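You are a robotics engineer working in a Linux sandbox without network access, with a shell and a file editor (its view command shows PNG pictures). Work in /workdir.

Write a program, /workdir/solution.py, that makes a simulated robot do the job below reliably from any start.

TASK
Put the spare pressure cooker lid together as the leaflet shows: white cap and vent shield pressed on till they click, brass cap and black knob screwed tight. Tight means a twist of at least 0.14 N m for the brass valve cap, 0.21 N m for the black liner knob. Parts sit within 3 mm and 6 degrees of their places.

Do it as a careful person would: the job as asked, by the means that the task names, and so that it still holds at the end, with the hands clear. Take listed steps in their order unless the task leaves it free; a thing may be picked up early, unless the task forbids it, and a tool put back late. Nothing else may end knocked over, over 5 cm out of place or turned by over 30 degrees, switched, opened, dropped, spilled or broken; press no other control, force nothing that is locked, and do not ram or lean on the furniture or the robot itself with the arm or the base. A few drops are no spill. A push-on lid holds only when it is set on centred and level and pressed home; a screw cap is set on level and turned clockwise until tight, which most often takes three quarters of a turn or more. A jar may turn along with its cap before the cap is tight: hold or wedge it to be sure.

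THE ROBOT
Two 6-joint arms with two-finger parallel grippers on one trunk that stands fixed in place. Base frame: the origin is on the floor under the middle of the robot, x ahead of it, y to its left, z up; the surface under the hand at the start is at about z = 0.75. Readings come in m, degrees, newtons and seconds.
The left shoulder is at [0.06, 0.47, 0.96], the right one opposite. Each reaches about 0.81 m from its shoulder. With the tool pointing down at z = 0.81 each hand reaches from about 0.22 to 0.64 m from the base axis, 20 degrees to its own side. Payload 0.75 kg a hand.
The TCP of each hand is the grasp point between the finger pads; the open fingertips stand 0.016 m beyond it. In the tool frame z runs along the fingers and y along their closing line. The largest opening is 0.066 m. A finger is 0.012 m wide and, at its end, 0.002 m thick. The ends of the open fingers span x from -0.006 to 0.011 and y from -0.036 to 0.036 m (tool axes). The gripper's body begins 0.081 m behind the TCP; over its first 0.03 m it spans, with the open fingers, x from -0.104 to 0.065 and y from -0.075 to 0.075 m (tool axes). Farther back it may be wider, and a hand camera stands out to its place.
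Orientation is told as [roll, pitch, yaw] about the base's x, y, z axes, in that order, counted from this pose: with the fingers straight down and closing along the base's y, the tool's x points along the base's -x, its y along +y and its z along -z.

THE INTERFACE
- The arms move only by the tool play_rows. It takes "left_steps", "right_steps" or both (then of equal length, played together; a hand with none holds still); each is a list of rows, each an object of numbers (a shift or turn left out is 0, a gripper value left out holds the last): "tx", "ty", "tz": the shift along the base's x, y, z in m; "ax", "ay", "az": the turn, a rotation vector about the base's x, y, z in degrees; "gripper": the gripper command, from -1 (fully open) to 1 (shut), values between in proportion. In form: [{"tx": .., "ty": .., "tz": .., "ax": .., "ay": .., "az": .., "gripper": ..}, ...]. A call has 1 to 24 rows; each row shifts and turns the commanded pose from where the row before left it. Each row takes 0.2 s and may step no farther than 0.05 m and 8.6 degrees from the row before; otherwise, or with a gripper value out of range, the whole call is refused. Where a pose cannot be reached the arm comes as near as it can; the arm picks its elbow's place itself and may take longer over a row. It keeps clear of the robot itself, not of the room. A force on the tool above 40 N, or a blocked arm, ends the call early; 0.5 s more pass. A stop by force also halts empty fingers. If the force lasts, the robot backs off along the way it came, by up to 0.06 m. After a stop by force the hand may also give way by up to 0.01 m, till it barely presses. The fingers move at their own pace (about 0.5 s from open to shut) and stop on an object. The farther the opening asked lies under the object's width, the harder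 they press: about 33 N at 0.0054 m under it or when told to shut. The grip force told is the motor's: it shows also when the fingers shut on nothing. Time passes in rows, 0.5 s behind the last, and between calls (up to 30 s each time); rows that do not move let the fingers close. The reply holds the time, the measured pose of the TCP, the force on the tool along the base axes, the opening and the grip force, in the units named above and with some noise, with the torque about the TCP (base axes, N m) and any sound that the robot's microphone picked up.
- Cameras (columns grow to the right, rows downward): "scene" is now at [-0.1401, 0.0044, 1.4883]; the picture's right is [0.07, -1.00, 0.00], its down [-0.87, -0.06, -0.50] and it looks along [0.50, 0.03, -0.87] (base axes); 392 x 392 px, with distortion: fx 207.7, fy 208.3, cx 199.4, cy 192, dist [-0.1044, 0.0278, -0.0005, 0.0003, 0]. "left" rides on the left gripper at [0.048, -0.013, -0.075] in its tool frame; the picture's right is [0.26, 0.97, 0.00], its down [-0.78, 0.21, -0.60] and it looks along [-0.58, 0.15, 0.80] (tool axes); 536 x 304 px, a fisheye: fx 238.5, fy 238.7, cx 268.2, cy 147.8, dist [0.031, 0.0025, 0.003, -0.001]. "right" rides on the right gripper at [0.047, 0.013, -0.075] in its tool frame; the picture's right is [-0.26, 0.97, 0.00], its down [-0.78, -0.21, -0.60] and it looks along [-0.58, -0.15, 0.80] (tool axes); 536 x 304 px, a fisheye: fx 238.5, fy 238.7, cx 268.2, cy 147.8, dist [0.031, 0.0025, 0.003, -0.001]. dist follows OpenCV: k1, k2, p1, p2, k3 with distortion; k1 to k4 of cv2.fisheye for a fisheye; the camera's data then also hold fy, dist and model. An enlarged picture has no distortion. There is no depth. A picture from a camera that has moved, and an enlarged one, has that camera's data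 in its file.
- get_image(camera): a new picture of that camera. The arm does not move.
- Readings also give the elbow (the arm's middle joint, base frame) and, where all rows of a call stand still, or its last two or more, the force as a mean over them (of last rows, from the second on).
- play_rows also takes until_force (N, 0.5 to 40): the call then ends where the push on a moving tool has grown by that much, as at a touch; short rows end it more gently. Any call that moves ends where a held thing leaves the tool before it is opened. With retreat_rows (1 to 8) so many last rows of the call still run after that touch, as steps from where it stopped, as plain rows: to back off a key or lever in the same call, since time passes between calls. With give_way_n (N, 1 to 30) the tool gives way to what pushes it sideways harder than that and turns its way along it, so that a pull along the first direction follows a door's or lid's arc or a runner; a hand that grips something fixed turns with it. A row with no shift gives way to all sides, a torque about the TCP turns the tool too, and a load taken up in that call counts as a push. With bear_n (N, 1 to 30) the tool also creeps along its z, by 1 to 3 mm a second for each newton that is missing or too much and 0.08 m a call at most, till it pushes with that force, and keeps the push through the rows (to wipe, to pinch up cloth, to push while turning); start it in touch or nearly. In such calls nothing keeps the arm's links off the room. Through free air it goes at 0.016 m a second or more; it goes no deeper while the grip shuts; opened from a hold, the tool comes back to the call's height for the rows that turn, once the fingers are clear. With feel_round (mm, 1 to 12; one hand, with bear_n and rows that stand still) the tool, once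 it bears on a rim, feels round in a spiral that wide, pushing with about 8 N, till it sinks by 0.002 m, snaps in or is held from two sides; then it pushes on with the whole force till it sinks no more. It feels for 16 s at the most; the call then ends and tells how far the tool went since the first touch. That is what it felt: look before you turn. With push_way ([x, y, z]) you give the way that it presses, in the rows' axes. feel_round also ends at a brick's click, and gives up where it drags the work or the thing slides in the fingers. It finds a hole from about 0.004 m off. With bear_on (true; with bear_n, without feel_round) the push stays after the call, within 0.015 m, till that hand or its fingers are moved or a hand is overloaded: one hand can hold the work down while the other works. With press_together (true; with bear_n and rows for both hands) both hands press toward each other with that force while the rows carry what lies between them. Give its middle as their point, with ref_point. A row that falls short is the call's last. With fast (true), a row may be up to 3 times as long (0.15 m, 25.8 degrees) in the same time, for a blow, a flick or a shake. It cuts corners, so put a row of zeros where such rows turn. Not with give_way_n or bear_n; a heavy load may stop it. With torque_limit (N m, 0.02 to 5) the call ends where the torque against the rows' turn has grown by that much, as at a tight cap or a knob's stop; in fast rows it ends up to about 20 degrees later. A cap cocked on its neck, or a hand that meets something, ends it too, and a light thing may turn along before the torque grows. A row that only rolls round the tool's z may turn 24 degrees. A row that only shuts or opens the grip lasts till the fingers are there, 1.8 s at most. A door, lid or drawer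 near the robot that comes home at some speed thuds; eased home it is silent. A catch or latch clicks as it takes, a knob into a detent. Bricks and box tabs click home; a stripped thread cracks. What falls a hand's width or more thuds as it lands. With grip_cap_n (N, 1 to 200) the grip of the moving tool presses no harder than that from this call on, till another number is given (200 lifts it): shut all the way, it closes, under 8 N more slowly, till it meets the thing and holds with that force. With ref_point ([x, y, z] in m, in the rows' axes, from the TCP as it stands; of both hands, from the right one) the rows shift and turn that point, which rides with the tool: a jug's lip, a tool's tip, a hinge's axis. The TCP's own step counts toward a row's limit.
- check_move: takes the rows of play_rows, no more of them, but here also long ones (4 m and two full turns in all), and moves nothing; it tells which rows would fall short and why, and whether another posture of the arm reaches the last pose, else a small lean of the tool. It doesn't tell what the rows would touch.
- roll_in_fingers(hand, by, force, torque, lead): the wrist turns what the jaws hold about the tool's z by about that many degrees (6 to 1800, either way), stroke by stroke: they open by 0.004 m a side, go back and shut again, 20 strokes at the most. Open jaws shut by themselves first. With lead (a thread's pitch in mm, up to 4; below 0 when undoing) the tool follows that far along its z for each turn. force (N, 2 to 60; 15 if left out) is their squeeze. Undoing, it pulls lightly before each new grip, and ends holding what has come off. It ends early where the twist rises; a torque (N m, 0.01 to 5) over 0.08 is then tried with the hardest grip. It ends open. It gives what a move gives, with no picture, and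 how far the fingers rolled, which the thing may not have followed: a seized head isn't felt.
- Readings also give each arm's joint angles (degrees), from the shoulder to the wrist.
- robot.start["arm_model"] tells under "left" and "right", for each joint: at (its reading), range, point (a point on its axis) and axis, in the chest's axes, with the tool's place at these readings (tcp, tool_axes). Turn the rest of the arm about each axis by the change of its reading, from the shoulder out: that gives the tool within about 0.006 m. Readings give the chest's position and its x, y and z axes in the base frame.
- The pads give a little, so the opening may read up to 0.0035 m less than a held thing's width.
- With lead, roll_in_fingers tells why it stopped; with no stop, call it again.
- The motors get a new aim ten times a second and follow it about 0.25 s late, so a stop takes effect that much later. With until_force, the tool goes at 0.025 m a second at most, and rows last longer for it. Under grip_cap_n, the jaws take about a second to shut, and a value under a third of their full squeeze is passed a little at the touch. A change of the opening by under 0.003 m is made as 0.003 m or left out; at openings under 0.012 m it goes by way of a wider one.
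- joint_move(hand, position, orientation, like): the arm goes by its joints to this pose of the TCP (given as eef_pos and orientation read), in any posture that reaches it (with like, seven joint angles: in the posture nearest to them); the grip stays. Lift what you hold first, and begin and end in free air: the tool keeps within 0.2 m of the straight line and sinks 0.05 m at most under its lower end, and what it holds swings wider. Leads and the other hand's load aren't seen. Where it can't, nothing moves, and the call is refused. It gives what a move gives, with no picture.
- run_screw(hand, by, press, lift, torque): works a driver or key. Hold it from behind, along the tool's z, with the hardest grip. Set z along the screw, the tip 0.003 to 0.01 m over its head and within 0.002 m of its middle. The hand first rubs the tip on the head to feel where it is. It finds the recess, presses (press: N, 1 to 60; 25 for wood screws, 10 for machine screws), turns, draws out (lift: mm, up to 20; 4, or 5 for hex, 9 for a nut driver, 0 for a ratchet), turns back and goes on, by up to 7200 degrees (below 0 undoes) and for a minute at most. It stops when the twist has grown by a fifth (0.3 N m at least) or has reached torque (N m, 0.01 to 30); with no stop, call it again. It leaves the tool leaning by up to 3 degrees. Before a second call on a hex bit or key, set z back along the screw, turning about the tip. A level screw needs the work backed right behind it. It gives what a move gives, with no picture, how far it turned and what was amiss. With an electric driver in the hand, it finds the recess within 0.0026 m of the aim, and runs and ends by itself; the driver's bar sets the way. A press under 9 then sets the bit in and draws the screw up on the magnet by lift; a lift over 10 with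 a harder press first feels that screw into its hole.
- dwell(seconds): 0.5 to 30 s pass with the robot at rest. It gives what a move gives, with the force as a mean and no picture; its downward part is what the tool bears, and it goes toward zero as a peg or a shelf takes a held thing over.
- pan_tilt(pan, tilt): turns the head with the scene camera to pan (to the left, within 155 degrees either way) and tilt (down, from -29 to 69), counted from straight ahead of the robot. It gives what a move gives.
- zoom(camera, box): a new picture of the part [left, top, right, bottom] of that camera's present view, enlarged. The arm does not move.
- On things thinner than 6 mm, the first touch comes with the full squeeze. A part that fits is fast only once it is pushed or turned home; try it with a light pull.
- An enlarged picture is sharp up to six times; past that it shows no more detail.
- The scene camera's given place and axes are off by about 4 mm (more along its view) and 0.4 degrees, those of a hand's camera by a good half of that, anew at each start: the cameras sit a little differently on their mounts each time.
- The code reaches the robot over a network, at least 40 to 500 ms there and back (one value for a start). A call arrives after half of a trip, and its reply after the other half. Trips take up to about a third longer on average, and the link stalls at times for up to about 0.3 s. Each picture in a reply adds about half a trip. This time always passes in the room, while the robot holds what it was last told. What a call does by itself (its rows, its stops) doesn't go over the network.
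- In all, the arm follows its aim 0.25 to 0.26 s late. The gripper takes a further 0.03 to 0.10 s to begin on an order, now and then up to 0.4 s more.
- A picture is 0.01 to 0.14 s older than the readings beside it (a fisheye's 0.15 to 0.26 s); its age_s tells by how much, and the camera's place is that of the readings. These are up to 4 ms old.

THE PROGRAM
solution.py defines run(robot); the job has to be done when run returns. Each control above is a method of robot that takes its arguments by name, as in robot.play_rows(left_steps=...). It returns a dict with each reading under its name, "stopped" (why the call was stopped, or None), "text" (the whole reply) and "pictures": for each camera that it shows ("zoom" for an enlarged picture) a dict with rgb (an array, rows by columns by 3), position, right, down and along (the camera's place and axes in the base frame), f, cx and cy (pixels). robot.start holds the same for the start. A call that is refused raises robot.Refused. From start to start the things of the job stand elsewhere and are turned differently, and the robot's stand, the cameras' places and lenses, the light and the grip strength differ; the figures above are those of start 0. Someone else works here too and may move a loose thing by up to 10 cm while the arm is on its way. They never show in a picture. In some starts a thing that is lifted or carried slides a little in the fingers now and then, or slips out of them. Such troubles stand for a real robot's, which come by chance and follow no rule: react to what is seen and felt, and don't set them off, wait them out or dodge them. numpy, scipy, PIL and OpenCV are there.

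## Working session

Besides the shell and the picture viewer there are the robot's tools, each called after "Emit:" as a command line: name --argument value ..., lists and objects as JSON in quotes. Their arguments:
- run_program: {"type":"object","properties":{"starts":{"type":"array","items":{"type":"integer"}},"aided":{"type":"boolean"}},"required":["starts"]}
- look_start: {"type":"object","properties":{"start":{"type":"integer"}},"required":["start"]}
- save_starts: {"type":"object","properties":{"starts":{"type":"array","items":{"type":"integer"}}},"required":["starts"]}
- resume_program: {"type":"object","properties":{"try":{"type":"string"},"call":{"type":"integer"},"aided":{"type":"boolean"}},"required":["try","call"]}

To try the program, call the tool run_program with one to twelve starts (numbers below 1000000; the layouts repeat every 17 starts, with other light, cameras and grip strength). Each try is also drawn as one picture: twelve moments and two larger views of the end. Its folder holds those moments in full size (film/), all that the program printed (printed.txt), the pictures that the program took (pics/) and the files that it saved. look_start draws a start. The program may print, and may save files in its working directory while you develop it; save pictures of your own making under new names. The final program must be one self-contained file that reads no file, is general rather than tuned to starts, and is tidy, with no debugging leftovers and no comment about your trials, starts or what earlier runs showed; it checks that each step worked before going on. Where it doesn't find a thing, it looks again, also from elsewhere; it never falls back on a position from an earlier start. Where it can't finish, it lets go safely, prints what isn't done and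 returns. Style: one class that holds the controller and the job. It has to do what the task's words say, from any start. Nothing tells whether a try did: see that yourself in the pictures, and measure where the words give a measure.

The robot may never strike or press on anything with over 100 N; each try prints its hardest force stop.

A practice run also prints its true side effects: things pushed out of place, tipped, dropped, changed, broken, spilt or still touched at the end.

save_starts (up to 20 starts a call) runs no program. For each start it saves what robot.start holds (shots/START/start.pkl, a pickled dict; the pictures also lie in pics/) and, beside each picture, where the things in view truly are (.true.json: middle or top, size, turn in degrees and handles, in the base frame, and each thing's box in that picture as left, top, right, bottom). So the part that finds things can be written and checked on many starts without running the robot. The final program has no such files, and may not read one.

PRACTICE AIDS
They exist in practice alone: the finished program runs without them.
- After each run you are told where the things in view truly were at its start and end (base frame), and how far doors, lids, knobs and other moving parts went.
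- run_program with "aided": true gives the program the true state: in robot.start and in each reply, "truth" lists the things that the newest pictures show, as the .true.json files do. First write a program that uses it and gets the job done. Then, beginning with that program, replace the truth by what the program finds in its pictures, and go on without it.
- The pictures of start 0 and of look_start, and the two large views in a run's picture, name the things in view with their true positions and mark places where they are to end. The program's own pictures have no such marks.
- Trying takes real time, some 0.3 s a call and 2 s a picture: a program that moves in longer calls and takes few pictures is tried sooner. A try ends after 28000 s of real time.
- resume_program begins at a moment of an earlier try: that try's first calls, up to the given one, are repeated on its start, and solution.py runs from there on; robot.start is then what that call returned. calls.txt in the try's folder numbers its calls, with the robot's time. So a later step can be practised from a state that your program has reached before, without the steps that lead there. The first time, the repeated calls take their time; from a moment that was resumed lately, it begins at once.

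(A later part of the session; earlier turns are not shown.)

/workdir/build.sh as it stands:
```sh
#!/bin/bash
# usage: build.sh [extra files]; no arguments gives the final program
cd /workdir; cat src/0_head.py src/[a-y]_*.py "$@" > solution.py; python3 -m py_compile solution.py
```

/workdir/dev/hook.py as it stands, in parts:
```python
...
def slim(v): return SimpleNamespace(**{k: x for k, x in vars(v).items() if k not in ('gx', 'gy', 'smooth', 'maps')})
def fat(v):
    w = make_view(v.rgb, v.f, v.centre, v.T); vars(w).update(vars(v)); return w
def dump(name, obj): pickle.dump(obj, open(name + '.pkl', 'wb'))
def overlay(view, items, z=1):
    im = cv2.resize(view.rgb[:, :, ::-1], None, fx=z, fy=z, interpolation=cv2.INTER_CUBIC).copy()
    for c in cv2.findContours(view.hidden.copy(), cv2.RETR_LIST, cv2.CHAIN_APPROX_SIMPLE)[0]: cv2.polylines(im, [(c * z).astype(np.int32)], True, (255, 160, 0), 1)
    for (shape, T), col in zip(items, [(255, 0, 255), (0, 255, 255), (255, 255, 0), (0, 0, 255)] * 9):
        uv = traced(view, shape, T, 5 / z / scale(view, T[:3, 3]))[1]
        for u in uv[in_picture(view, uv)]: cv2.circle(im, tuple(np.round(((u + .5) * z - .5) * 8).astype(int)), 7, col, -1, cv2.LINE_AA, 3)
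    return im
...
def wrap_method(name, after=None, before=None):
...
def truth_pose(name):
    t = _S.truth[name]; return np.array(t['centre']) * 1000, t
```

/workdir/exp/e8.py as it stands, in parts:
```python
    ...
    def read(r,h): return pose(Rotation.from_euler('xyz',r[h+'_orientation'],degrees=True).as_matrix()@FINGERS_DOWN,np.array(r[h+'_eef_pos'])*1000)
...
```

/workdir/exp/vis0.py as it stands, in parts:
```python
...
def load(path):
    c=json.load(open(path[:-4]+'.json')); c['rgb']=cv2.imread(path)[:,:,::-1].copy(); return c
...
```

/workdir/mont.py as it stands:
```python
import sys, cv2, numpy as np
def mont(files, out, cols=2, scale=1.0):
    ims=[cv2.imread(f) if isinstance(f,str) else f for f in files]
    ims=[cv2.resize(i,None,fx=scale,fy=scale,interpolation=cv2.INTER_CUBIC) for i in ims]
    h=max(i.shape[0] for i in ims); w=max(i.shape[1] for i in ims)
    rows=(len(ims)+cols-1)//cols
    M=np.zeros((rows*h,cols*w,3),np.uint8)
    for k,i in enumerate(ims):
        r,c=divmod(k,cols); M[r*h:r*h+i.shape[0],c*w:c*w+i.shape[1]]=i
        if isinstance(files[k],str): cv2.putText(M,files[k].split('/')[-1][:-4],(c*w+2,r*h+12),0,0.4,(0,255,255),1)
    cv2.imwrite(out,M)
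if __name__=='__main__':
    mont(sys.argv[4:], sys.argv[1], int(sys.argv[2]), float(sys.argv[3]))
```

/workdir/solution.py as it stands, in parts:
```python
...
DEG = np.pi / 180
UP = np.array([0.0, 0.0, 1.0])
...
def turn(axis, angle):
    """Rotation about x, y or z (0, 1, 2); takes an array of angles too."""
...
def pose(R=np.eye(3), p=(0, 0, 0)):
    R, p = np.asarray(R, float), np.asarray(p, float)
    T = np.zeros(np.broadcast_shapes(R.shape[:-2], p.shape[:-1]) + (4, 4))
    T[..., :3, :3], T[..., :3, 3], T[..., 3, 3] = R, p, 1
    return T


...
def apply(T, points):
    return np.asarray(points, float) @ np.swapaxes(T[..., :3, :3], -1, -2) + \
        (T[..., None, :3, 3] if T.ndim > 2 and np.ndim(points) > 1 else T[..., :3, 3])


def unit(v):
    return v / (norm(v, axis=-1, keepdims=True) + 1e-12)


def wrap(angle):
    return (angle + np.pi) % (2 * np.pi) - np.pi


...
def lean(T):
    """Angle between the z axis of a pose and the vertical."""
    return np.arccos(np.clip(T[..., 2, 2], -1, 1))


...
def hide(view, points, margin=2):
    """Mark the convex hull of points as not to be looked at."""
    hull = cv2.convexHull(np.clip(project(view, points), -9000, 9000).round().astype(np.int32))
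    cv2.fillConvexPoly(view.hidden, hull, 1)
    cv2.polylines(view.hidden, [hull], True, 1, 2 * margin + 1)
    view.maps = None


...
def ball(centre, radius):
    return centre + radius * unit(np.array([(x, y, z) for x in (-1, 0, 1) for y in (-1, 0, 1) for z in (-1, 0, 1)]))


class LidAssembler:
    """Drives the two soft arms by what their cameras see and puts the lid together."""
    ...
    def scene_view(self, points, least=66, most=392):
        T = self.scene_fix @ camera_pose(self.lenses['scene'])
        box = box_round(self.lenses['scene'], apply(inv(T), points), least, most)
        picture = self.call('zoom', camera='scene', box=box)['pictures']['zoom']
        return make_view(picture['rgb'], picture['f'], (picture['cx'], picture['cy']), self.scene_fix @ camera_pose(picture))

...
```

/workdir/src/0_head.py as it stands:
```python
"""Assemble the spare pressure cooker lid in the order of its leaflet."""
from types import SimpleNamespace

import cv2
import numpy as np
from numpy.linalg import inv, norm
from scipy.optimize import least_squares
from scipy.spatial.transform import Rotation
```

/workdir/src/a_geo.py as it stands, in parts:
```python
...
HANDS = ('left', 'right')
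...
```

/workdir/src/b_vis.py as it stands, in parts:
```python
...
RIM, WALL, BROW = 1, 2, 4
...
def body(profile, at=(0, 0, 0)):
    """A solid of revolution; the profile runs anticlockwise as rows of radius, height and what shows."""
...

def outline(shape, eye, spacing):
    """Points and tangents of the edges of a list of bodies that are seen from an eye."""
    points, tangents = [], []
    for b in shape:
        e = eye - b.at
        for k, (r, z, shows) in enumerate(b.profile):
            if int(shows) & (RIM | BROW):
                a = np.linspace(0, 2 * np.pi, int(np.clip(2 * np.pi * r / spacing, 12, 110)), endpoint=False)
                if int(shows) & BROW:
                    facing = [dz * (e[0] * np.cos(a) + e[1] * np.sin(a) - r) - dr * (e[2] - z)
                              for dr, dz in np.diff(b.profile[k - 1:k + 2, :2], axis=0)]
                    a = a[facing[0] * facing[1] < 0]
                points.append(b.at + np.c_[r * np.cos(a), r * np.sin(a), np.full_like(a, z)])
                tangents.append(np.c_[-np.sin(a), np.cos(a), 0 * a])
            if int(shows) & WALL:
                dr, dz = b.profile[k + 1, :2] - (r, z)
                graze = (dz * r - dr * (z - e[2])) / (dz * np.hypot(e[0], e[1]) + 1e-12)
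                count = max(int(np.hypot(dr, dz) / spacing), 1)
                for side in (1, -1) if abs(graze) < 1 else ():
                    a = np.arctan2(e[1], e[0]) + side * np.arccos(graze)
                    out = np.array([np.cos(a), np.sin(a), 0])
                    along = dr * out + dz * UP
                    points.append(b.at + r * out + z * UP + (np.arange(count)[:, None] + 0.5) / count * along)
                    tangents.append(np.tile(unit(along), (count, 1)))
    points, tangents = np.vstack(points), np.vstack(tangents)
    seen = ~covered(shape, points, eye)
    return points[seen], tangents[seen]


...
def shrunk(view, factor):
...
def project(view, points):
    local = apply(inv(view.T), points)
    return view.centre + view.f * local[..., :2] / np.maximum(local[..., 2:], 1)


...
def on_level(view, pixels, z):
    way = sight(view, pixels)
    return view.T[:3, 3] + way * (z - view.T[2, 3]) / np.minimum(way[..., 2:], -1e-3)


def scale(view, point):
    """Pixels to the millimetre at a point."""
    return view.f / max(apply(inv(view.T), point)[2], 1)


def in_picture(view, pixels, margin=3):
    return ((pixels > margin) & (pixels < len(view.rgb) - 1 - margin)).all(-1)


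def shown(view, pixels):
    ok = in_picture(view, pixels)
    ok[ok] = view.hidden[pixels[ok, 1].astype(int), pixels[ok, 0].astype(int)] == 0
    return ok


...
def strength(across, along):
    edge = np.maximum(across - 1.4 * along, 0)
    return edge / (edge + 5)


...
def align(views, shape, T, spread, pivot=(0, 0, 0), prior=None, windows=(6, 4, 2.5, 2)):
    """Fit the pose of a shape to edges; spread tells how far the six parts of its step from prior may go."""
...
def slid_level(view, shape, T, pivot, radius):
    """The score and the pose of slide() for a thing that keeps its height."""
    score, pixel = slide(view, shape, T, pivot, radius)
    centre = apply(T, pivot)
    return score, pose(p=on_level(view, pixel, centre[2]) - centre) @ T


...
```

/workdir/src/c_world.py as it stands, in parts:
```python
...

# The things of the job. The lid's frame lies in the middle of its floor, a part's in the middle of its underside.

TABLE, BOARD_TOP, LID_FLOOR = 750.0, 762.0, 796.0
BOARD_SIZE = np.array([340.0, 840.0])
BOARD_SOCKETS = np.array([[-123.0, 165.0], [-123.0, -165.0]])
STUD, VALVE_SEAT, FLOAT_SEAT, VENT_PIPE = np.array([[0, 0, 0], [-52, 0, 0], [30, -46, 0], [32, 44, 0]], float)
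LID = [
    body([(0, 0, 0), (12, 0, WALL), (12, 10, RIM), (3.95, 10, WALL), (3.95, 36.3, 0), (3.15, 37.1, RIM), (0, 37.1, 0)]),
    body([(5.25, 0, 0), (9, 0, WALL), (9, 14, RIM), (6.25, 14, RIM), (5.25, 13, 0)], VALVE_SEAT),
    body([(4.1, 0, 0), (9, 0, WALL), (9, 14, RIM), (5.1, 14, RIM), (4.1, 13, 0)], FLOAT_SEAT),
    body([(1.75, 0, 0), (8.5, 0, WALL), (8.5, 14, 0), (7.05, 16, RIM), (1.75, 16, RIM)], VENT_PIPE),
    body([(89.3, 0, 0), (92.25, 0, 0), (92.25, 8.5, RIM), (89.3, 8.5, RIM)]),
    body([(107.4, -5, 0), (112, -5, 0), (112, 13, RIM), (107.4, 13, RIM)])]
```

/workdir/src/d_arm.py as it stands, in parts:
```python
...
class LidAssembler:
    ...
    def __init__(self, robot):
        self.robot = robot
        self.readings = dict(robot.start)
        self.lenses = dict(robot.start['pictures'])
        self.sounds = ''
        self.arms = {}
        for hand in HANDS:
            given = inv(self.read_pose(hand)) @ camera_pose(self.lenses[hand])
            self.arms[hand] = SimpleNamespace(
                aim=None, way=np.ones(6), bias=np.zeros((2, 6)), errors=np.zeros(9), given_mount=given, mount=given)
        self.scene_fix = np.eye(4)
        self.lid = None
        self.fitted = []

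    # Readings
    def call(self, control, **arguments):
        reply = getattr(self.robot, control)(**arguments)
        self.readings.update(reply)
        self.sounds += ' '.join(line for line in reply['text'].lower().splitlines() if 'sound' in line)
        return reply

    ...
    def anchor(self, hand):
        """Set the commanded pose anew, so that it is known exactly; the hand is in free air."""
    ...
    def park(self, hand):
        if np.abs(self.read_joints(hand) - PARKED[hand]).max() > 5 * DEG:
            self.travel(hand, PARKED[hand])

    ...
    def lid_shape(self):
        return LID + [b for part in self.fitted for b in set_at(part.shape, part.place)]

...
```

```bash
cd /workdir; cp -r src src_bak1; python3 - <<'E'
s=open('src/c_world.py').read()
a=s.index("# The things of the job.")
s=s[:a]+'''# The things of the job. The lid's frame lies in the middle of its floor, a part's in the middle of its underside.

TABLE, BOARD_TOP, LID_FLOOR = 750.0, 762.0, 796.0
BOARD_HALF = np.array([170.0, 420.0, 0.0])
BOARD_CORNERS = BOARD_HALF * [(1, 1, 0), (-1, 1, 0), (-1, -1, 0), (1, -1, 0)]
BOARD_SOCKETS = [body([(0, 0, 0), (9.5, 0, 0), (9.5, 12, 0), (0, 12, 0)], (-123, y, 0)) for y in (-165, 165)]
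VALVE_SEAT, FLOAT_SEAT, VENT_PIPE = np.array([[-52, 0, 0], [30, -46, 0], [32, 44, 0]], float)
LID_BULK = [body([(0, -8, 0), (107, -8, 0), (107, 0, 0), (0, 0, 0)]),
            body([(112, -8, 0), (117, -8, 0), (117, 13, 0), (112, 13, 0)])]
LID_FITTINGS = [
    body([(0, 0, 0), (12, 0, WALL), (12, 10, RIM), (3.95, 10, WALL), (3.95, 36.3, BROW), (3.15, 37.1, RIM), (0, 37.1, 0)]),
    body([(5.25, 0, 0), (9, 0, WALL), (9, 14, RIM), (6.25, 14, RIM), (5.25, 13, 0)], VALVE_SEAT),
    body([(4.1, 0, 0), (9, 0, WALL), (9, 14, RIM), (5.1, 14, RIM), (4.1, 13, 0)], FLOAT_SEAT),
    body([(1.75, 0, 0), (8.5, 0, WALL), (8.5, 14, BROW), (7.05, 16, RIM), (1.75, 16, RIM)], VENT_PIPE)]
LID_WALLS = [body([(89.3, 0, 0), (92.25, 0, 0), (92.25, 8.5, RIM), (89.3, 8.5, RIM)]),
             body([(107.4, -5, 0), (112, -5, 0), (112, 13, RIM), (107.4, 13, RIM)])]


def thing(name, colour, shape, **more):
    """A thing with the points of its hull and of its skin; T is where it was last seen."""
    hull = surface(shape, None)
    return SimpleNamespace(name=name, colour=colour, shape=shape, hull=hull, skin=surface(shape, 0.8), T=None,
                           radius=hull[:, 0].max(), height=hull[:, 2].max(), middle=UP * hull[:, 2].max() / 2, **more)


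def part(name, colour, profile, fixing, place, entry, grip, width, holes=(), torque=0.0):
    """A part goes to a place in the lid's frame, meets it entry above that, and is gripped at a point of its own."""
    shape = [body(profile)] + [body([(r, 0, 0), (r + 0.3, 0, 0), (r + 0.3, 3, 0), (r, 3, RIM)], at) for r, at in holes]
    return thing(name, colour, shape, fixing=fixing, place=np.array(place, float), entry=entry, width=width,
                 grip=np.array(grip, float), keyed=bool(holes), large=profile[1][0] > 50, torque=torque, fitted=False)


def leaflet_parts():
    return [
        part('red float', 'red',
             [(0, 0, 0), (4, 0, WALL | BROW), (4, 10.2, 0), (6.2, 10.2, WALL | BROW), (6.2, 22.4, BROW), (5.1, 24, RIM),
              (0, 24, 0)],
             'set', FLOAT_SEAT + 3.8 * UP, 10.2, (0, 0, 18.5), 12.4),
        part('white cap', 'grey',
             [(7.6, 0, RIM), (10.25, 0, RIM | WALL), (10.25, 13, RIM), (8, 15, RIM), (0, 15, 0), (0, 11, 0), (6.5, 11, 0),
              (6.5, 1, RIM)],
             'press', FLOAT_SEAT + 17 * UP, 10.8, (0, 0, 7.8), 20.5),
        part('plunger', 'brass',
             [(0, 0, 0), (4.05, 0, RIM), (5, 1.1, WALL | BROW), (5, 25, RIM), (4.05, 26, RIM), (0, 26, 0)],
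             'set', VALVE_SEAT + 0 * UP, 14, (0, 0, 21), 10),
        part('brass cap', 'brass',
             [(10, 0, RIM), (13.5, 0, RIM | WALL), (13.5, 27, RIM), (7, 28.5, BROW), (0, 29, 0), (0, 24, 0), (9.4, 24, 0),
              (9.4, 1, 0)],
             'screw', VALVE_SEAT + 3 * UP, 11, (0, 0, 17), 27, torque=0.14),
        part('vent shield', 'grey',
             [(10, 0, RIM), (13, 0, RIM | WALL), (13, 22, RIM), (10, 25, RIM), (0, 25, 0), (0, 16, 0), (9, 16, 0), (9, 1, RIM)],
             'press', VENT_PIPE + 2 * UP, 14, (0, 0, 14), 26),
        part('sealing ring', 'blue',
             [(93.9, 0, RIM), (104.2, 0, RIM | WALL), (104.2, 17.5, RIM), (102.2, 20, RIM), (95, 20, RIM), (93.9, 16.1, RIM)],
             'set', (0, 0, 0), 13, (0, 99, 17), 10.3),
        part('liner plate', 'grey',
             [(4.2, 0, 0), (84.6, 0, 0), (84.6, 3, RIM), (13.1, 3, WALL), (13.1, 18, RIM), (4.2, 18, RIM)],
             'set', (0, 0, 10), 27, (0, 0, 11.5), 26.2, holes=[(14.8, VALVE_SEAT), (11.8, FLOAT_SEAT), (14.3, VENT_PIPE)]),
        part('black knob', 'black',
             [(4.9, 0, RIM), (16, 0, RIM | WALL), (16, 17, RIM), (12, 21, RIM), (0, 21, 0), (0, 15, 0), (4.3, 15, 0),
              (4.3, 1, 0)],
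             'screw', (0, 0, 28), 9, (0, 0, 10.5), 32, torque=0.21)]


def board_edges():
    share = np.linspace(0.03, 0.97, 50)[:, None]
    ways = np.roll(BOARD_CORNERS, -1, 0) - BOARD_CORNERS
    return (np.vstack([corner + share * way for corner, way in zip(BOARD_CORNERS, ways)]),
            np.vstack([unit(way) + 0 * share for way in ways]))


def laid(thing, R, where, level):
    """The pose of a thing that rests on a level with its middle over a point."""
    middle = np.r_[where[:2], level - ((thing.hull - thing.middle) @ R[2]).min()]
    return pose(R, middle - R @ thing.middle)


def attitudes(leans, headings):
    return [turn(2, heading) @ turn(1, angle * DEG) for angle in leans
            for heading in np.arange(headings if angle % 180 else 1) * 2 * np.pi / headings]


# Telling things apart

def colours(rgb):
    """Masks of the pixels of each colour."""
    r, g, b = np.moveaxis(rgb.astype(np.float32) + 4, -1, 0)
    masks = {'red': r > 2 * g, 'blue': (b > 1.45 * r) & (b > 1.05 * g), 'green': (g > 1.13 * r) & (g > 1.08 * b)}
    masks['brass'] = (b < 0.56 * g) & (r > 0.75 * g) & ~masks['red']
    masks['grey'] = masks['black'] = ~np.any(list(masks.values()), 0)
    return masks


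def colour_match(view, thing, T):
    """From 0 to 1, how well the colour inside the outline of a thing suits it."""
    points = apply(T, thing.skin[::len(thing.skin) // 500 + 1])
    inside = project(view, points)
    around = inside + 0.9 * (inside.mean(0) - inside)[::-1] + unit(inside - inside.mean(0)) * 1.3 * np.ptp(inside, axis=0).max() / 2
    inside, around = (view.rgb[tuple(p[shown(view, p)].astype(int).T[::-1])] for p in (inside, around))
    if min(len(inside), len(around)) < 20:
        return 0.0
    match = min(colours(inside)[thing.colour].mean() / 0.3, 1)
    brightness = np.percentile(inside.mean(1), 80) / (np.median(around.mean(1)) + 1)
    if thing.colour in ('black', 'grey'):
        match *= np.clip((1.4 - brightness) / 0.4 if thing.colour == 'black' else (brightness - 0.3) / 0.3, 0, 1)
    return match


def rated(views, thing, T, spread, prior=None, windows=(5, 3, 2, 2)):
    """The fit of a thing, its score lowered where its colour is wrong or little of it shows."""
    fit = align(views, thing.shape, T, spread, thing.middle, prior, windows)
    fit.score *= colour_match(views[0], thing, fit.T) * min(fit.seen / 0.3, 1)
    return fit


def search(view, thing, starts, reach, spread, keep=4):
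    """Slide a thing from each start by up to reach millimetres and fit the likeliest; the best fit comes first."""
    size = scale(view, apply(starts[0], thing.middle))
    coarse = shrunk(view, (90 if thing.radius > 50 else 36) / norm([thing.radius, thing.height / 2]) / size)
    radius = int(reach * size * coarse.f / view.f) + 2
    slid = [slid_level(coarse, thing.shape, T, thing.middle, radius) for T in starts]
    slid = sorted(slid, key=lambda s: -s[0])[:3 * keep]
    slid = sorted(slid, key=lambda s: -s[0] * colour_match(coarse, thing, s[1]))[:keep]
    fits = [rated([coarse], thing, T, spread, windows=(4, 2.5, 2)) for _, T in slid]
    fine = shrunk(view, 5 / size)
    if fine.f > coarse.f:
        fits = [rated([fine], thing, fit.T, spread, T, (4, 2.5, 2)) for fit, (_, T) in zip(fits, slid)]
    return sorted(fits, key=lambda fit: -fit.score)


def blobs(view, size):
    """Pixels round which edges run in all directions, as round a small thing, with their strength."""
    shows = (view.hidden == 0)[..., None]
    length = norm(np.dstack([view.gx, view.gy]), axis=2, keepdims=True)
    gx, gy = (g * shows * np.sqrt(length / (length + 6)) / (length + 1) for g in (view.gx, view.gy))
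    xx, xy, yy = (cv2.GaussianBlur((a * b).sum(2), (0, 0), size) for a, b in ((gx, gx), (gx, gy), (gy, gy)))
    roundness = (xx + yy) / 2 - np.hypot((xx - yy) / 2, xy)
    peaks = (roundness == cv2.dilate(roundness, np.ones((int(2 * size),) * 2))) & (roundness > 0.012)
    return np.argwhere(peaks)[:, ::-1].astype(float), roundness[peaks]


# A map of heights, with a cell for each square millimetre

MAP_CORNER, MAP_SIZE = np.array([-100, -950]), (1200, 1900)


def cells(points):
    index = np.clip((points[..., :2] - MAP_CORNER + 0.5).astype(int), 0, np.array(MAP_SIZE) - 1)
    return index[..., 0], index[..., 1]


def workstation(board):
    """Heights of the table and the board, the leaflet behind it, the tray beside it and the robot's own base."""
    grid = np.dstack([*np.indices(MAP_SIZE), np.zeros(MAP_SIZE)]) + np.r_[MAP_CORNER, 0]
    x, y, _ = np.moveaxis(apply(inv(board), grid), -1, 0)
    heights = np.where((np.abs(x) < BOARD_HALF[0]) & (np.abs(y) < BOARD_HALF[1]), BOARD_TOP, TABLE)
    heights = np.where((x > 182) & (np.abs(y) < 230), np.minimum(TABLE + 1.6 * (x - 182), 1010), heights)
    heights[(y > 545) | (grid[..., 0] < 155)] = 835
    return heaped(heights.astype(np.float32), apply(board, surface(BOARD_SOCKETS, 0.8)))


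def heaped(heights, points):
    heights = heights.copy()
    np.maximum.at(heights, cells(points), points[:, 2].astype(np.float32))
    return heights


def widened(heights, margin):
    """Heights spread sideways by a margin, in the shape of an octagon."""
    heights = cv2.dilate(heights, np.ones((2 * int(0.42 * margin + 0.5) + 1,) * 2, np.uint8))
    return cv2.dilate(heights, cv2.getStructuringElement(cv2.MORPH_CROSS, (3, 3)), iterations=int(0.58 * margin + 0.5))


def headroom(heights, T, points):
    """How far the lowest of some points stays above the map, for each pose."""
    points = apply(T, points)
    return (points[..., 2] - heights[cells(points)]).min(-1)
'''
open('src/c_world.py','w').write(s)
s=open('src/b_vis.py').read()
s=s.replace('''def outline(shape, eye, spacing):''','''def surface(shape, spacing):
    """Points spread over the bodies, or without a spacing only on the circles at their corners."""
    circles = []
    for b in shape:
        for start, end in zip(b.profile[:, :2], np.roll(b.profile[:, :2], -1, 0)):
            for r, z in np.linspace(start, end, int(norm(end - start) / spacing) + 1 if spacing else 1, endpoint=False):
                a = np.linspace(0, 2 * np.pi, int(2 * np.pi * r / (spacing or min(r / 4 + 0.1, 12))) + 1, endpoint=False)
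                circles.append(b.at + np.c_[r * np.cos(a), r * np.sin(a), np.full_like(a, z)])
    return np.vstack(circles)


def outline(shape, eye, spacing):''')
open('src/b_vis.py','w').write(s)
s=open('src/d_arm.py').read()
s=s.replace("return LID + [b for part","return LID_FITTINGS + LID_WALLS + [b for part")
open('src/d_arm.py','w').write(s)
E
./build.sh dev/hook.py exp/e9.py
cat > tmp/s1.py <<'E'
import pickle,sys,glob,time
sys.path.insert(0,'.')
from solution import *
from mont import mont
NAMES=dict(zip(['red float','white float cap','safety valve plunger','brass valve cap','vent shield','blue sealing ring','aluminum liner plate','black liner knob'],leaflet_parts()))
rng=np.random.default_rng(0); t0=time.time(); n_=0; bad=[]
for name,th in NAMES.items():
    if th.large: continue
    out=[]
    for d in sorted(glob.glob('runs/01[34]_start*')):
        try: P=pickle.load(open(d+'/parts.pkl','rb'))
        except: continue
        for n,h,v,t in P:
            if n!=name: continue
            v=fat(v); c=np.array(t['centre'])*1000; lev=750 if t['foot_top_z'][0]<.756 else 762
            cc=on_level(v,v.centre,c[2]) if not in_picture(v,project(v,c[None]),30)[0] else c
            starts=[laid(th,R,cc+rng.normal(0,3,3),lev) for R in attitudes((0,90,180),18)+attitudes((28,152),8)]
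            F=search(v,th,starts,15,[20,20,4,6*DEG,6*DEG,10*DEG]); f=F[0]; n_+=1
            err=apply(f.T,th.middle)-c; l=lean(f.T)/DEG
            alt=[g for g in F if g.T[:3,2]@f.T[:3,2]<.8]
            s=f'{f.score:.2f}/{alt[0].score if alt else 0:.2f}'
            if abs(l-t['tilt'])>5 or norm(err)>9 or abs(err[2])>2.5: s+=f'!{d[14:]} lean {l:.0f} vs {t["tilt"]} {np.round(err)}'; bad.append(overlay(v,[(th.shape,f.T)]))
            out.append(s)
    print(name,*out)
print((time.time()-t0)/n_); mont(bad,'tmp/a.png',6,.6)
E
OMP_NUM_THREADS=1 python3 tmp/s1.py
```

```text
red float 0.87/0.53 0.78/0.34 0.87/0.53 0.00/0.00!17 lean 0 vs 90 [ 99. -51.   6.] 0.79/0.51 0.71/0.22 0.86/0.54 0.76/0.36 0.71/0.47 0.70/0.28 0.87/0.53 0.78/0.54 0.90/0.44 0.75/0.38 0.73/0.26 0.76/0.53 0.70/0.47!28 lean 0 vs 0 [ 9. -3. -0.] 0.80/0.24 0.84/0.52 0.70/0.35 0.78/0.36 0.77/0.35 0.81/0.52!33 lean 0 vs 0 [ 9.  3. -1.] 0.80/0.37!33 lean 0 vs 0 [10.  1.  0.]
white float cap 0.68/0.35 0.00/0.00!2 lean 89 vs 180 [131. -23.   3.] 0.74/0.49 0.77/0.36 0.46/0.36 0.70/0.58 0.72/0.55 0.79/0.65 0.69/0.45 0.74/0.45 0.75/0.51 0.77/0.37 0.76/0.51 0.72/0.45 0.75/0.51 0.72/0.44 0.66/0.00 0.71/0.43 0.72/0.53 0.79/0.65 0.75/0.57 0.81/0.67 0.78/0.52!33 lean 0 vs 0 [ 9.  3. -0.] 0.80/0.34!33 lean 0 vs 0 [9. 1. 1.]
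safety valve plunger 0.84/0.82!2 lean 180 vs 0 [8. 0. 0.] 0.73/0.69!2 lean 177 vs 0 [8. 0. 1.] 0.71/0.71 0.75/0.72 0.83/0.83!18 lean 180 vs 0 [ 0. -3.  1.] 0.68/0.66!18 lean 178 vs 0 [-0. -3.  1.] 0.79/0.78!19 lean 180 vs 0 [8. 0. 0.] 0.71/0.67!19 lean 177 vs 0 [ 9. -1.  1.] 0.62/0.61 0.68/0.63 0.89/0.87!25 lean 180 vs 0 [ 3. -1.  1.] 0.76/0.67 0.75/0.70 0.78/0.70 0.79/0.78!27 lean 180 vs 0 [ 2. -1.  0.] 0.62/0.61 0.86/0.84!28 lean 180 vs 0 [ 4. -4.  0.] 0.73/0.67 0.87/0.86!30 lean 180 vs 0 [0. 3. 0.] 0.80/0.76!30 lean 180 vs 0 [1. 1. 1.] 0.87/0.86!31 lean 180 vs 0 [-5.  3.  1.] 0.79/0.79!31 lean 179 vs 0 [-4.  3.  1.] 0.74/0.73!33 lean 180 vs 0 [9. 2. 1.] 0.67/0.66!33 lean 178 vs 0 [9. 1. 2.]
brass valve cap 0.68/0.54 0.76/0.57 0.69/0.52 0.71/0.54 0.79/0.61 0.73/0.57 0.66/0.52 0.73/0.56 0.77/0.58 0.00/0.00!20 lean 0 vs 0 [162. -53.   1.] 0.65/0.49 0.64/0.50 0.67/0.51 0.74/0.57 0.62/0.48 0.72/0.56 0.67/0.51 0.73/0.44 0.70/0.54 0.76/0.58 0.67/0.66 0.62/0.54 0.72/0.54!33 lean 0 vs 0 [10.  2.  3.] 0.75/0.56!33 lean 1 vs 0 [10.  0.  3.]
vent shield 0.73/0.38 0.73/0.40 0.70/0.53 0.68/0.52 0.77/0.48 0.78/0.42 0.71/0.43 0.70/0.27 0.32/0.23!20 lean 179 vs 0 [4. 7. 1.] 0.61/0.26 0.58/0.32 0.65/0.36 0.77/0.47 0.74/0.23!26 lean 0 vs 0 [-2.  3.  3.] 0.79/0.49 0.80/0.43 0.74/0.46 0.74/0.41 0.57/0.29 0.62/0.33 0.80/0.49 0.80/0.41 0.73/0.24!33 lean 90 vs 90 [9. 3. 1.] 0.70/0.22!33 lean 91 vs 90 [9. 2. 2.]
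black liner knob 0.56/0.18 0.48/0.37 0.75/0.60 0.67/0.53 0.69/0.54 0.64/0.52 0.56/0.00 0.38/0.36!19 lean 1 vs 180 [ 8. -1.  5.] 0.73/0.57 0.75/0.57 0.72/0.57 0.65/0.54 0.71/0.57 0.69/0.53!26 lean 0 vs 0 [-2.  3.  3.] 0.76/0.61 0.73/0.56 0.66/0.51 0.61/0.51 0.71/0.56 0.73/0.55 0.72/0.57 0.55/0.35!33 lean 148 vs 32 [10.  4. -1.] 0.60/0.37!33 lean 32 vs 32 [9. 0. 3.]
0.11894386298172957
```

```bash
cd /workdir; cat > src/e_find.py <<'E'

    # Finding things

    def loose_parts(self):
        return [part for part in self.parts if not part.fitted]

    def level_at(self, point):
        """The height of what a small thing at this place would rest on."""
        x, y, _ = apply(inv(self.board), point)
        if norm(point[:2] - self.lid[:2, 3]) < 100:
            return LID_FLOOR
        return BOARD_TOP if abs(x) < BOARD_HALF[0] and abs(y) < BOARD_HALF[1] else TABLE

    def find_board(self):
        view = self.scene_view(np.array([[x, y, BOARD_TOP] for x in (200, 800) for y in (-720, 720)]))
        green = cv2.morphologyEx(colours(view.rgb)['green'].astype(np.uint8), cv2.MORPH_OPEN, np.ones((2, 2)))
        _, labels, stats, _ = cv2.connectedComponentsWithStats(green)
        if len(stats) < 2:
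            raise RuntimeError('the green board is not in sight')
        points = on_level(view, np.argwhere(labels == 1 + stats[1:, cv2.CC_STAT_AREA].argmax())[:, ::-1], BOARD_TOP)
        centre, sides, angle = cv2.minAreaRect(points[:, :2].astype(np.float32))
        yaw = wrap(2 * (angle * DEG + (sides[0] > sides[1]) * np.pi / 2)) / 2
        self.board = pose(turn(2, yaw), np.r_[centre, BOARD_TOP])
        view = self.scene_view(apply(self.board, BOARD_CORNERS * 1.2))
        self.board = align([view], board_edges(), self.board, [20, 20, 0.01, 1e-4, 1e-4, 3 * DEG], windows=(8, 5, 3)).T
        return view

    def find_large(self, overview, thing, level, turns):
        """Search the board for a large thing, and fit it in a closer picture."""
        places = apply(self.board, [(x, y, 0) for x in (-120, 0, 120) for y in np.arange(-420, 421, 120)])
        slid = [slid_level(overview, thing.shape, laid(thing, np.eye(3), at, level), thing.middle,
                           int(75 * scale(overview, at))) for at in places]
        slid.sort(key=lambda s: -s[0] * colour_match(overview, thing, s[1]))
        tried = []
        for _, T in slid[:8]:
            if all(norm(T[:3, 3] - other) > 30 for other in tried):
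                tried.append(T[:3, 3])
                view = self.scene_view(apply(T, thing.hull * (1.3, 1.3, 1)))
                starts = [T @ pose(turn(2, yaw)) for yaw in np.arange(turns) * 2 * np.pi / turns]
                fit = search(view, thing, starts, 20, [20, 20, 0.3, 0.1 * DEG, 0.1 * DEG, 10 * DEG])[0]
                if fit.score > 0.35:
                    hide(overview, apply(fit.T, thing.hull))
                    return fit.T
        raise RuntimeError(f'the {thing.name} is not in sight')

    def find_small(self, wanted):
        """Rate every small thing that the head sees as each wanted part; keep the likeliest places of each."""
        spots = []
        for x, y in [(x, y) for x in (-220, 50) for y in (-420, -140, 140, 420)]:
            view = self.scene_view(apply(self.board, [(x, y, 0)]), 84)
            masked = SimpleNamespace(**{**vars(view), 'hidden': view.hidden.copy()})
            for part in self.parts:
                if part.large and not part.fitted and part.keyed:
                    hide(masked, apply(part.T, part.hull))
            hide(masked, apply(self.lid, surface(LID_BULK, None)), 3)
            pixels, strengths = blobs(masked, 9 * scale(view, apply(self.board, (x, y, 0))))
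            for pixel, strength in zip(pixels, strengths):
                at = on_level(view, pixel, BOARD_TOP + 5)
                local = apply(inv(self.board), at)
                if in_picture(view, pixel, 12) and at[0] > 190 and local[0] < 165 and -620 < local[1] < 550:
                    spots.append((np.abs(pixel - view.centre).max(), strength, at, view))
        distinct = []
        for spot in sorted(spots, key=lambda s: s[0]):
            if all(norm(spot[2] - other[2]) > 12 for other in distinct):
                distinct.append(spot)
        for part in wanted:
            part.leads = []
            for _, _, at, view in sorted(distinct, key=lambda s: -s[1])[:24]:
                near = view.rgb[tuple(np.clip(project(view, ball(at, 6)), 0, len(view.rgb) - 1).astype(int).T[::-1])]
                if colours(near)[part.colour].any():
                    starts = [laid(part, R, at, self.level_at(at)) for R in attitudes((0, 90, 180), 8)]
                    part.leads.append(search(view, part, starts, 14, [10, 10, 1.5, 8 * DEG, 8 * DEG, 15 * DEG], 3)[0])
            part.leads.sort(key=lambda fit: -fit.score)
E
cat > tmp/s2.py <<'E'
import pickle,sys,glob,time
sys.path.insert(0,'.')
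from solution import *
from mont import mont
TN=['red float','white float cap','safety valve plunger','brass valve cap','vent shield','blue sealing ring','aluminum liner plate','black liner knob']
ims=[]
for d in sorted(glob.glob('runs/01[34]_start*'))[int(sys.argv[1])::2]:
    V,tr=pickle.load(open(d+'/scene.pkl','rb')); V=[fat(v) for v in V]
    j=LidAssembler.__new__(LidAssembler); j.parts=leaflet_parts()
    def sv(points,least=66):
        c=np.mean(points,0)
        if np.ptp(points,axis=0).max()>500: return fat(slim(V[0]))
        v=min(V[1:],key=lambda v:np.abs(project(v,c)-v.centre).max()); w=fat(slim(v)); w.hidden=0*w.hidden; return w
    j.scene_view=sv; t0=time.time()
    ov=j.find_board(); P=lambda n:np.array(tr[n]['centre'])*1000
    s=f"{d[14:]} board {np.round(j.board[:2,3]-P('green prep board')[:2])}"
    lid=thing('lid','grey',LID_FITTINGS+LID_WALLS)
    for k in (5,):
        p=j.parts[k]; p.T=j.find_large(ov,p,BOARD_TOP,1); s+=f" ring {np.round(p.T[:2,3]-P(TN[k])[:2])}"
    j.lid=j.find_large(ov,lid,LID_FLOOR-5,36); s+=f" lid {np.round(j.lid[:2,3]-P('spare cooker lid')[:2])} {np.arctan2(j.lid[1,0],j.lid[0,0])/DEG:.0f}"
    p=j.parts[6]; p.T=j.find_large(ov,p,BOARD_TOP,36); s+=f" plate {np.round(p.T[:2,3]-P(TN[6])[:2])} {wrap(np.arctan2(p.T[1,0],p.T[0,0])-(tr[TN[6]]['yaw']+90)*DEG)/DEG:.0f}"
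    t1=time.time(); off=j.lid[:2,3]-P('spare cooker lid')[:2]
    j.find_small([p for p in j.parts if not p.large])
    print(s,f'{t1-t0:.1f}s {time.time()-t1:.1f}s')
    for p,n in zip(j.parts,TN):
        if p.large: continue
        who=lambda f:min([m for m in TN if m in tr],key=lambda m:norm(apply(f.T,p.middle)[:2]-off-P(m)[:2]))
        print('   ',p.name,tr[n]['tilt'],[f"{f.score:.2f} {who(f).split()[0] if norm(apply(f.T,p.middle)[:2]-off-P(who(f))[:2])<12 else '?'} {lean(f.T)/DEG:.0f}" for f in p.leads[:3]],'' if p.leads and who(p.leads[0])==n and norm(apply(p.leads[0].T,p.middle)[:2]-off-P(n)[:2])<9 else 'WRONG') if not(p.leads and who(p.leads[0])==n and norm(apply(p.leads[0].T,p.middle)[:2]-off-P(n)[:2])<9 and p.leads[0].score>.45) else 0
E
./build.sh dev/hook.py exp/e9.py; (OMP_NUM_THREADS=1 python3 tmp/s2.py 0 > tmp/o1 2>&1 &  OMP_NUM_THREADS=1 python3 tmp/s2.py 1 > tmp/o2 2>&1; wait); cat tmp/o1 tmp/o2
```

```text
Traceback (most recent call last):
  File "/workdir/tmp/s2.py", line 19, in <module>
    p=j.parts[k]; p.T=j.find_large(ov,p,BOARD_TOP,1); s+=f" ring {np.round(p.T[:2,3]-P(TN[k])[:2])}"
                      ~~~~~~~~~~~~^^^^^^^^^^^^^^^^^^
  File "/workdir/solution.py", line 918, in find_large
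    raise RuntimeError(f'the {thing.name} is not in sight')
RuntimeError: the sealing ring is not in sight
Traceback (most recent call last):
  File "/workdir/tmp/s2.py", line 20, in <module>
    j.lid=j.find_large(ov,lid,LID_FLOOR-5,36); s+=f" lid {np.round(j.lid[:2,3]-P('spare cooker lid')[:2])} {np.arctan2(j.lid[1,0],j.lid[0,0])/DEG:.0f}"
          ~~~~~~~~~~~~^^^^^^^^^^^^^^^^^^^^^^^
  File "/workdir/solution.py", line 918, in find_large
    raise RuntimeError(f'the {thing.name} is not in sight')
RuntimeError: the lid is not in sight
```

```bash
cd /workdir; python3 - <<'E'
s=open('src/c_world.py').read()
s=s.replace("""    around = inside + 0.9 * (inside.mean(0) - inside)[::-1] + unit(inside - inside.mean(0)) * 1.3 * np.ptp(inside, axis=0).max() / 2
""","""    around = inside.mean(0) + unit(inside - inside.mean(0)) * 0.65 * np.ptp(inside, axis=0).max()
""")
open('src/c_world.py','w').write(s)
s=open('src/d_arm.py').read()
s=s.replace("""        self.lid = None
        self.fitted = []
""","""        self.board = self.lid = None
        self.parts = leaflet_parts()
""").replace("for part in self.fitted for b in","for part in self.parts if part.fitted for b in")
open('src/d_arm.py','w').write(s)
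E
cat > exp/e10.py <<'E'
TN=['red float','white float cap','safety valve plunger','brass valve cap','vent shield','blue sealing ring','aluminum liner plate','black liner knob']
def run(robot):
    j=LidAssembler(robot); _S.job=j
    for t in robot.start['truth']: _S.truth[t['name']]=t
    for h in HANDS: j.anchor(h); j.park(h)
    j.call('pan_tilt',pan=0,tilt=48); j.lenses['scene']=j.call('get_image',camera='scene')['pictures']['scene']
    V=[]
    wrap_method('scene_view',lambda s,r,*a,**k: V.append(slim(r)))
    j.find_board()
    for n in ('blue sealing ring','spare cooker lid','aluminum liner plate'):
        j.scene_view(truth_pose(n)[0]+ball(0,140)*(1,1,.1))
    for x, y in [(x, y) for x in (-220, 50) for y in (-420, -140, 140, 420)]: j.scene_view(apply(j.board, [(x, y, 0)]), 84)
    dump('scene',(V,dict(_S.truth)))
E
./build.sh dev/hook.py exp/e10.py
```

```text
(no output)
```

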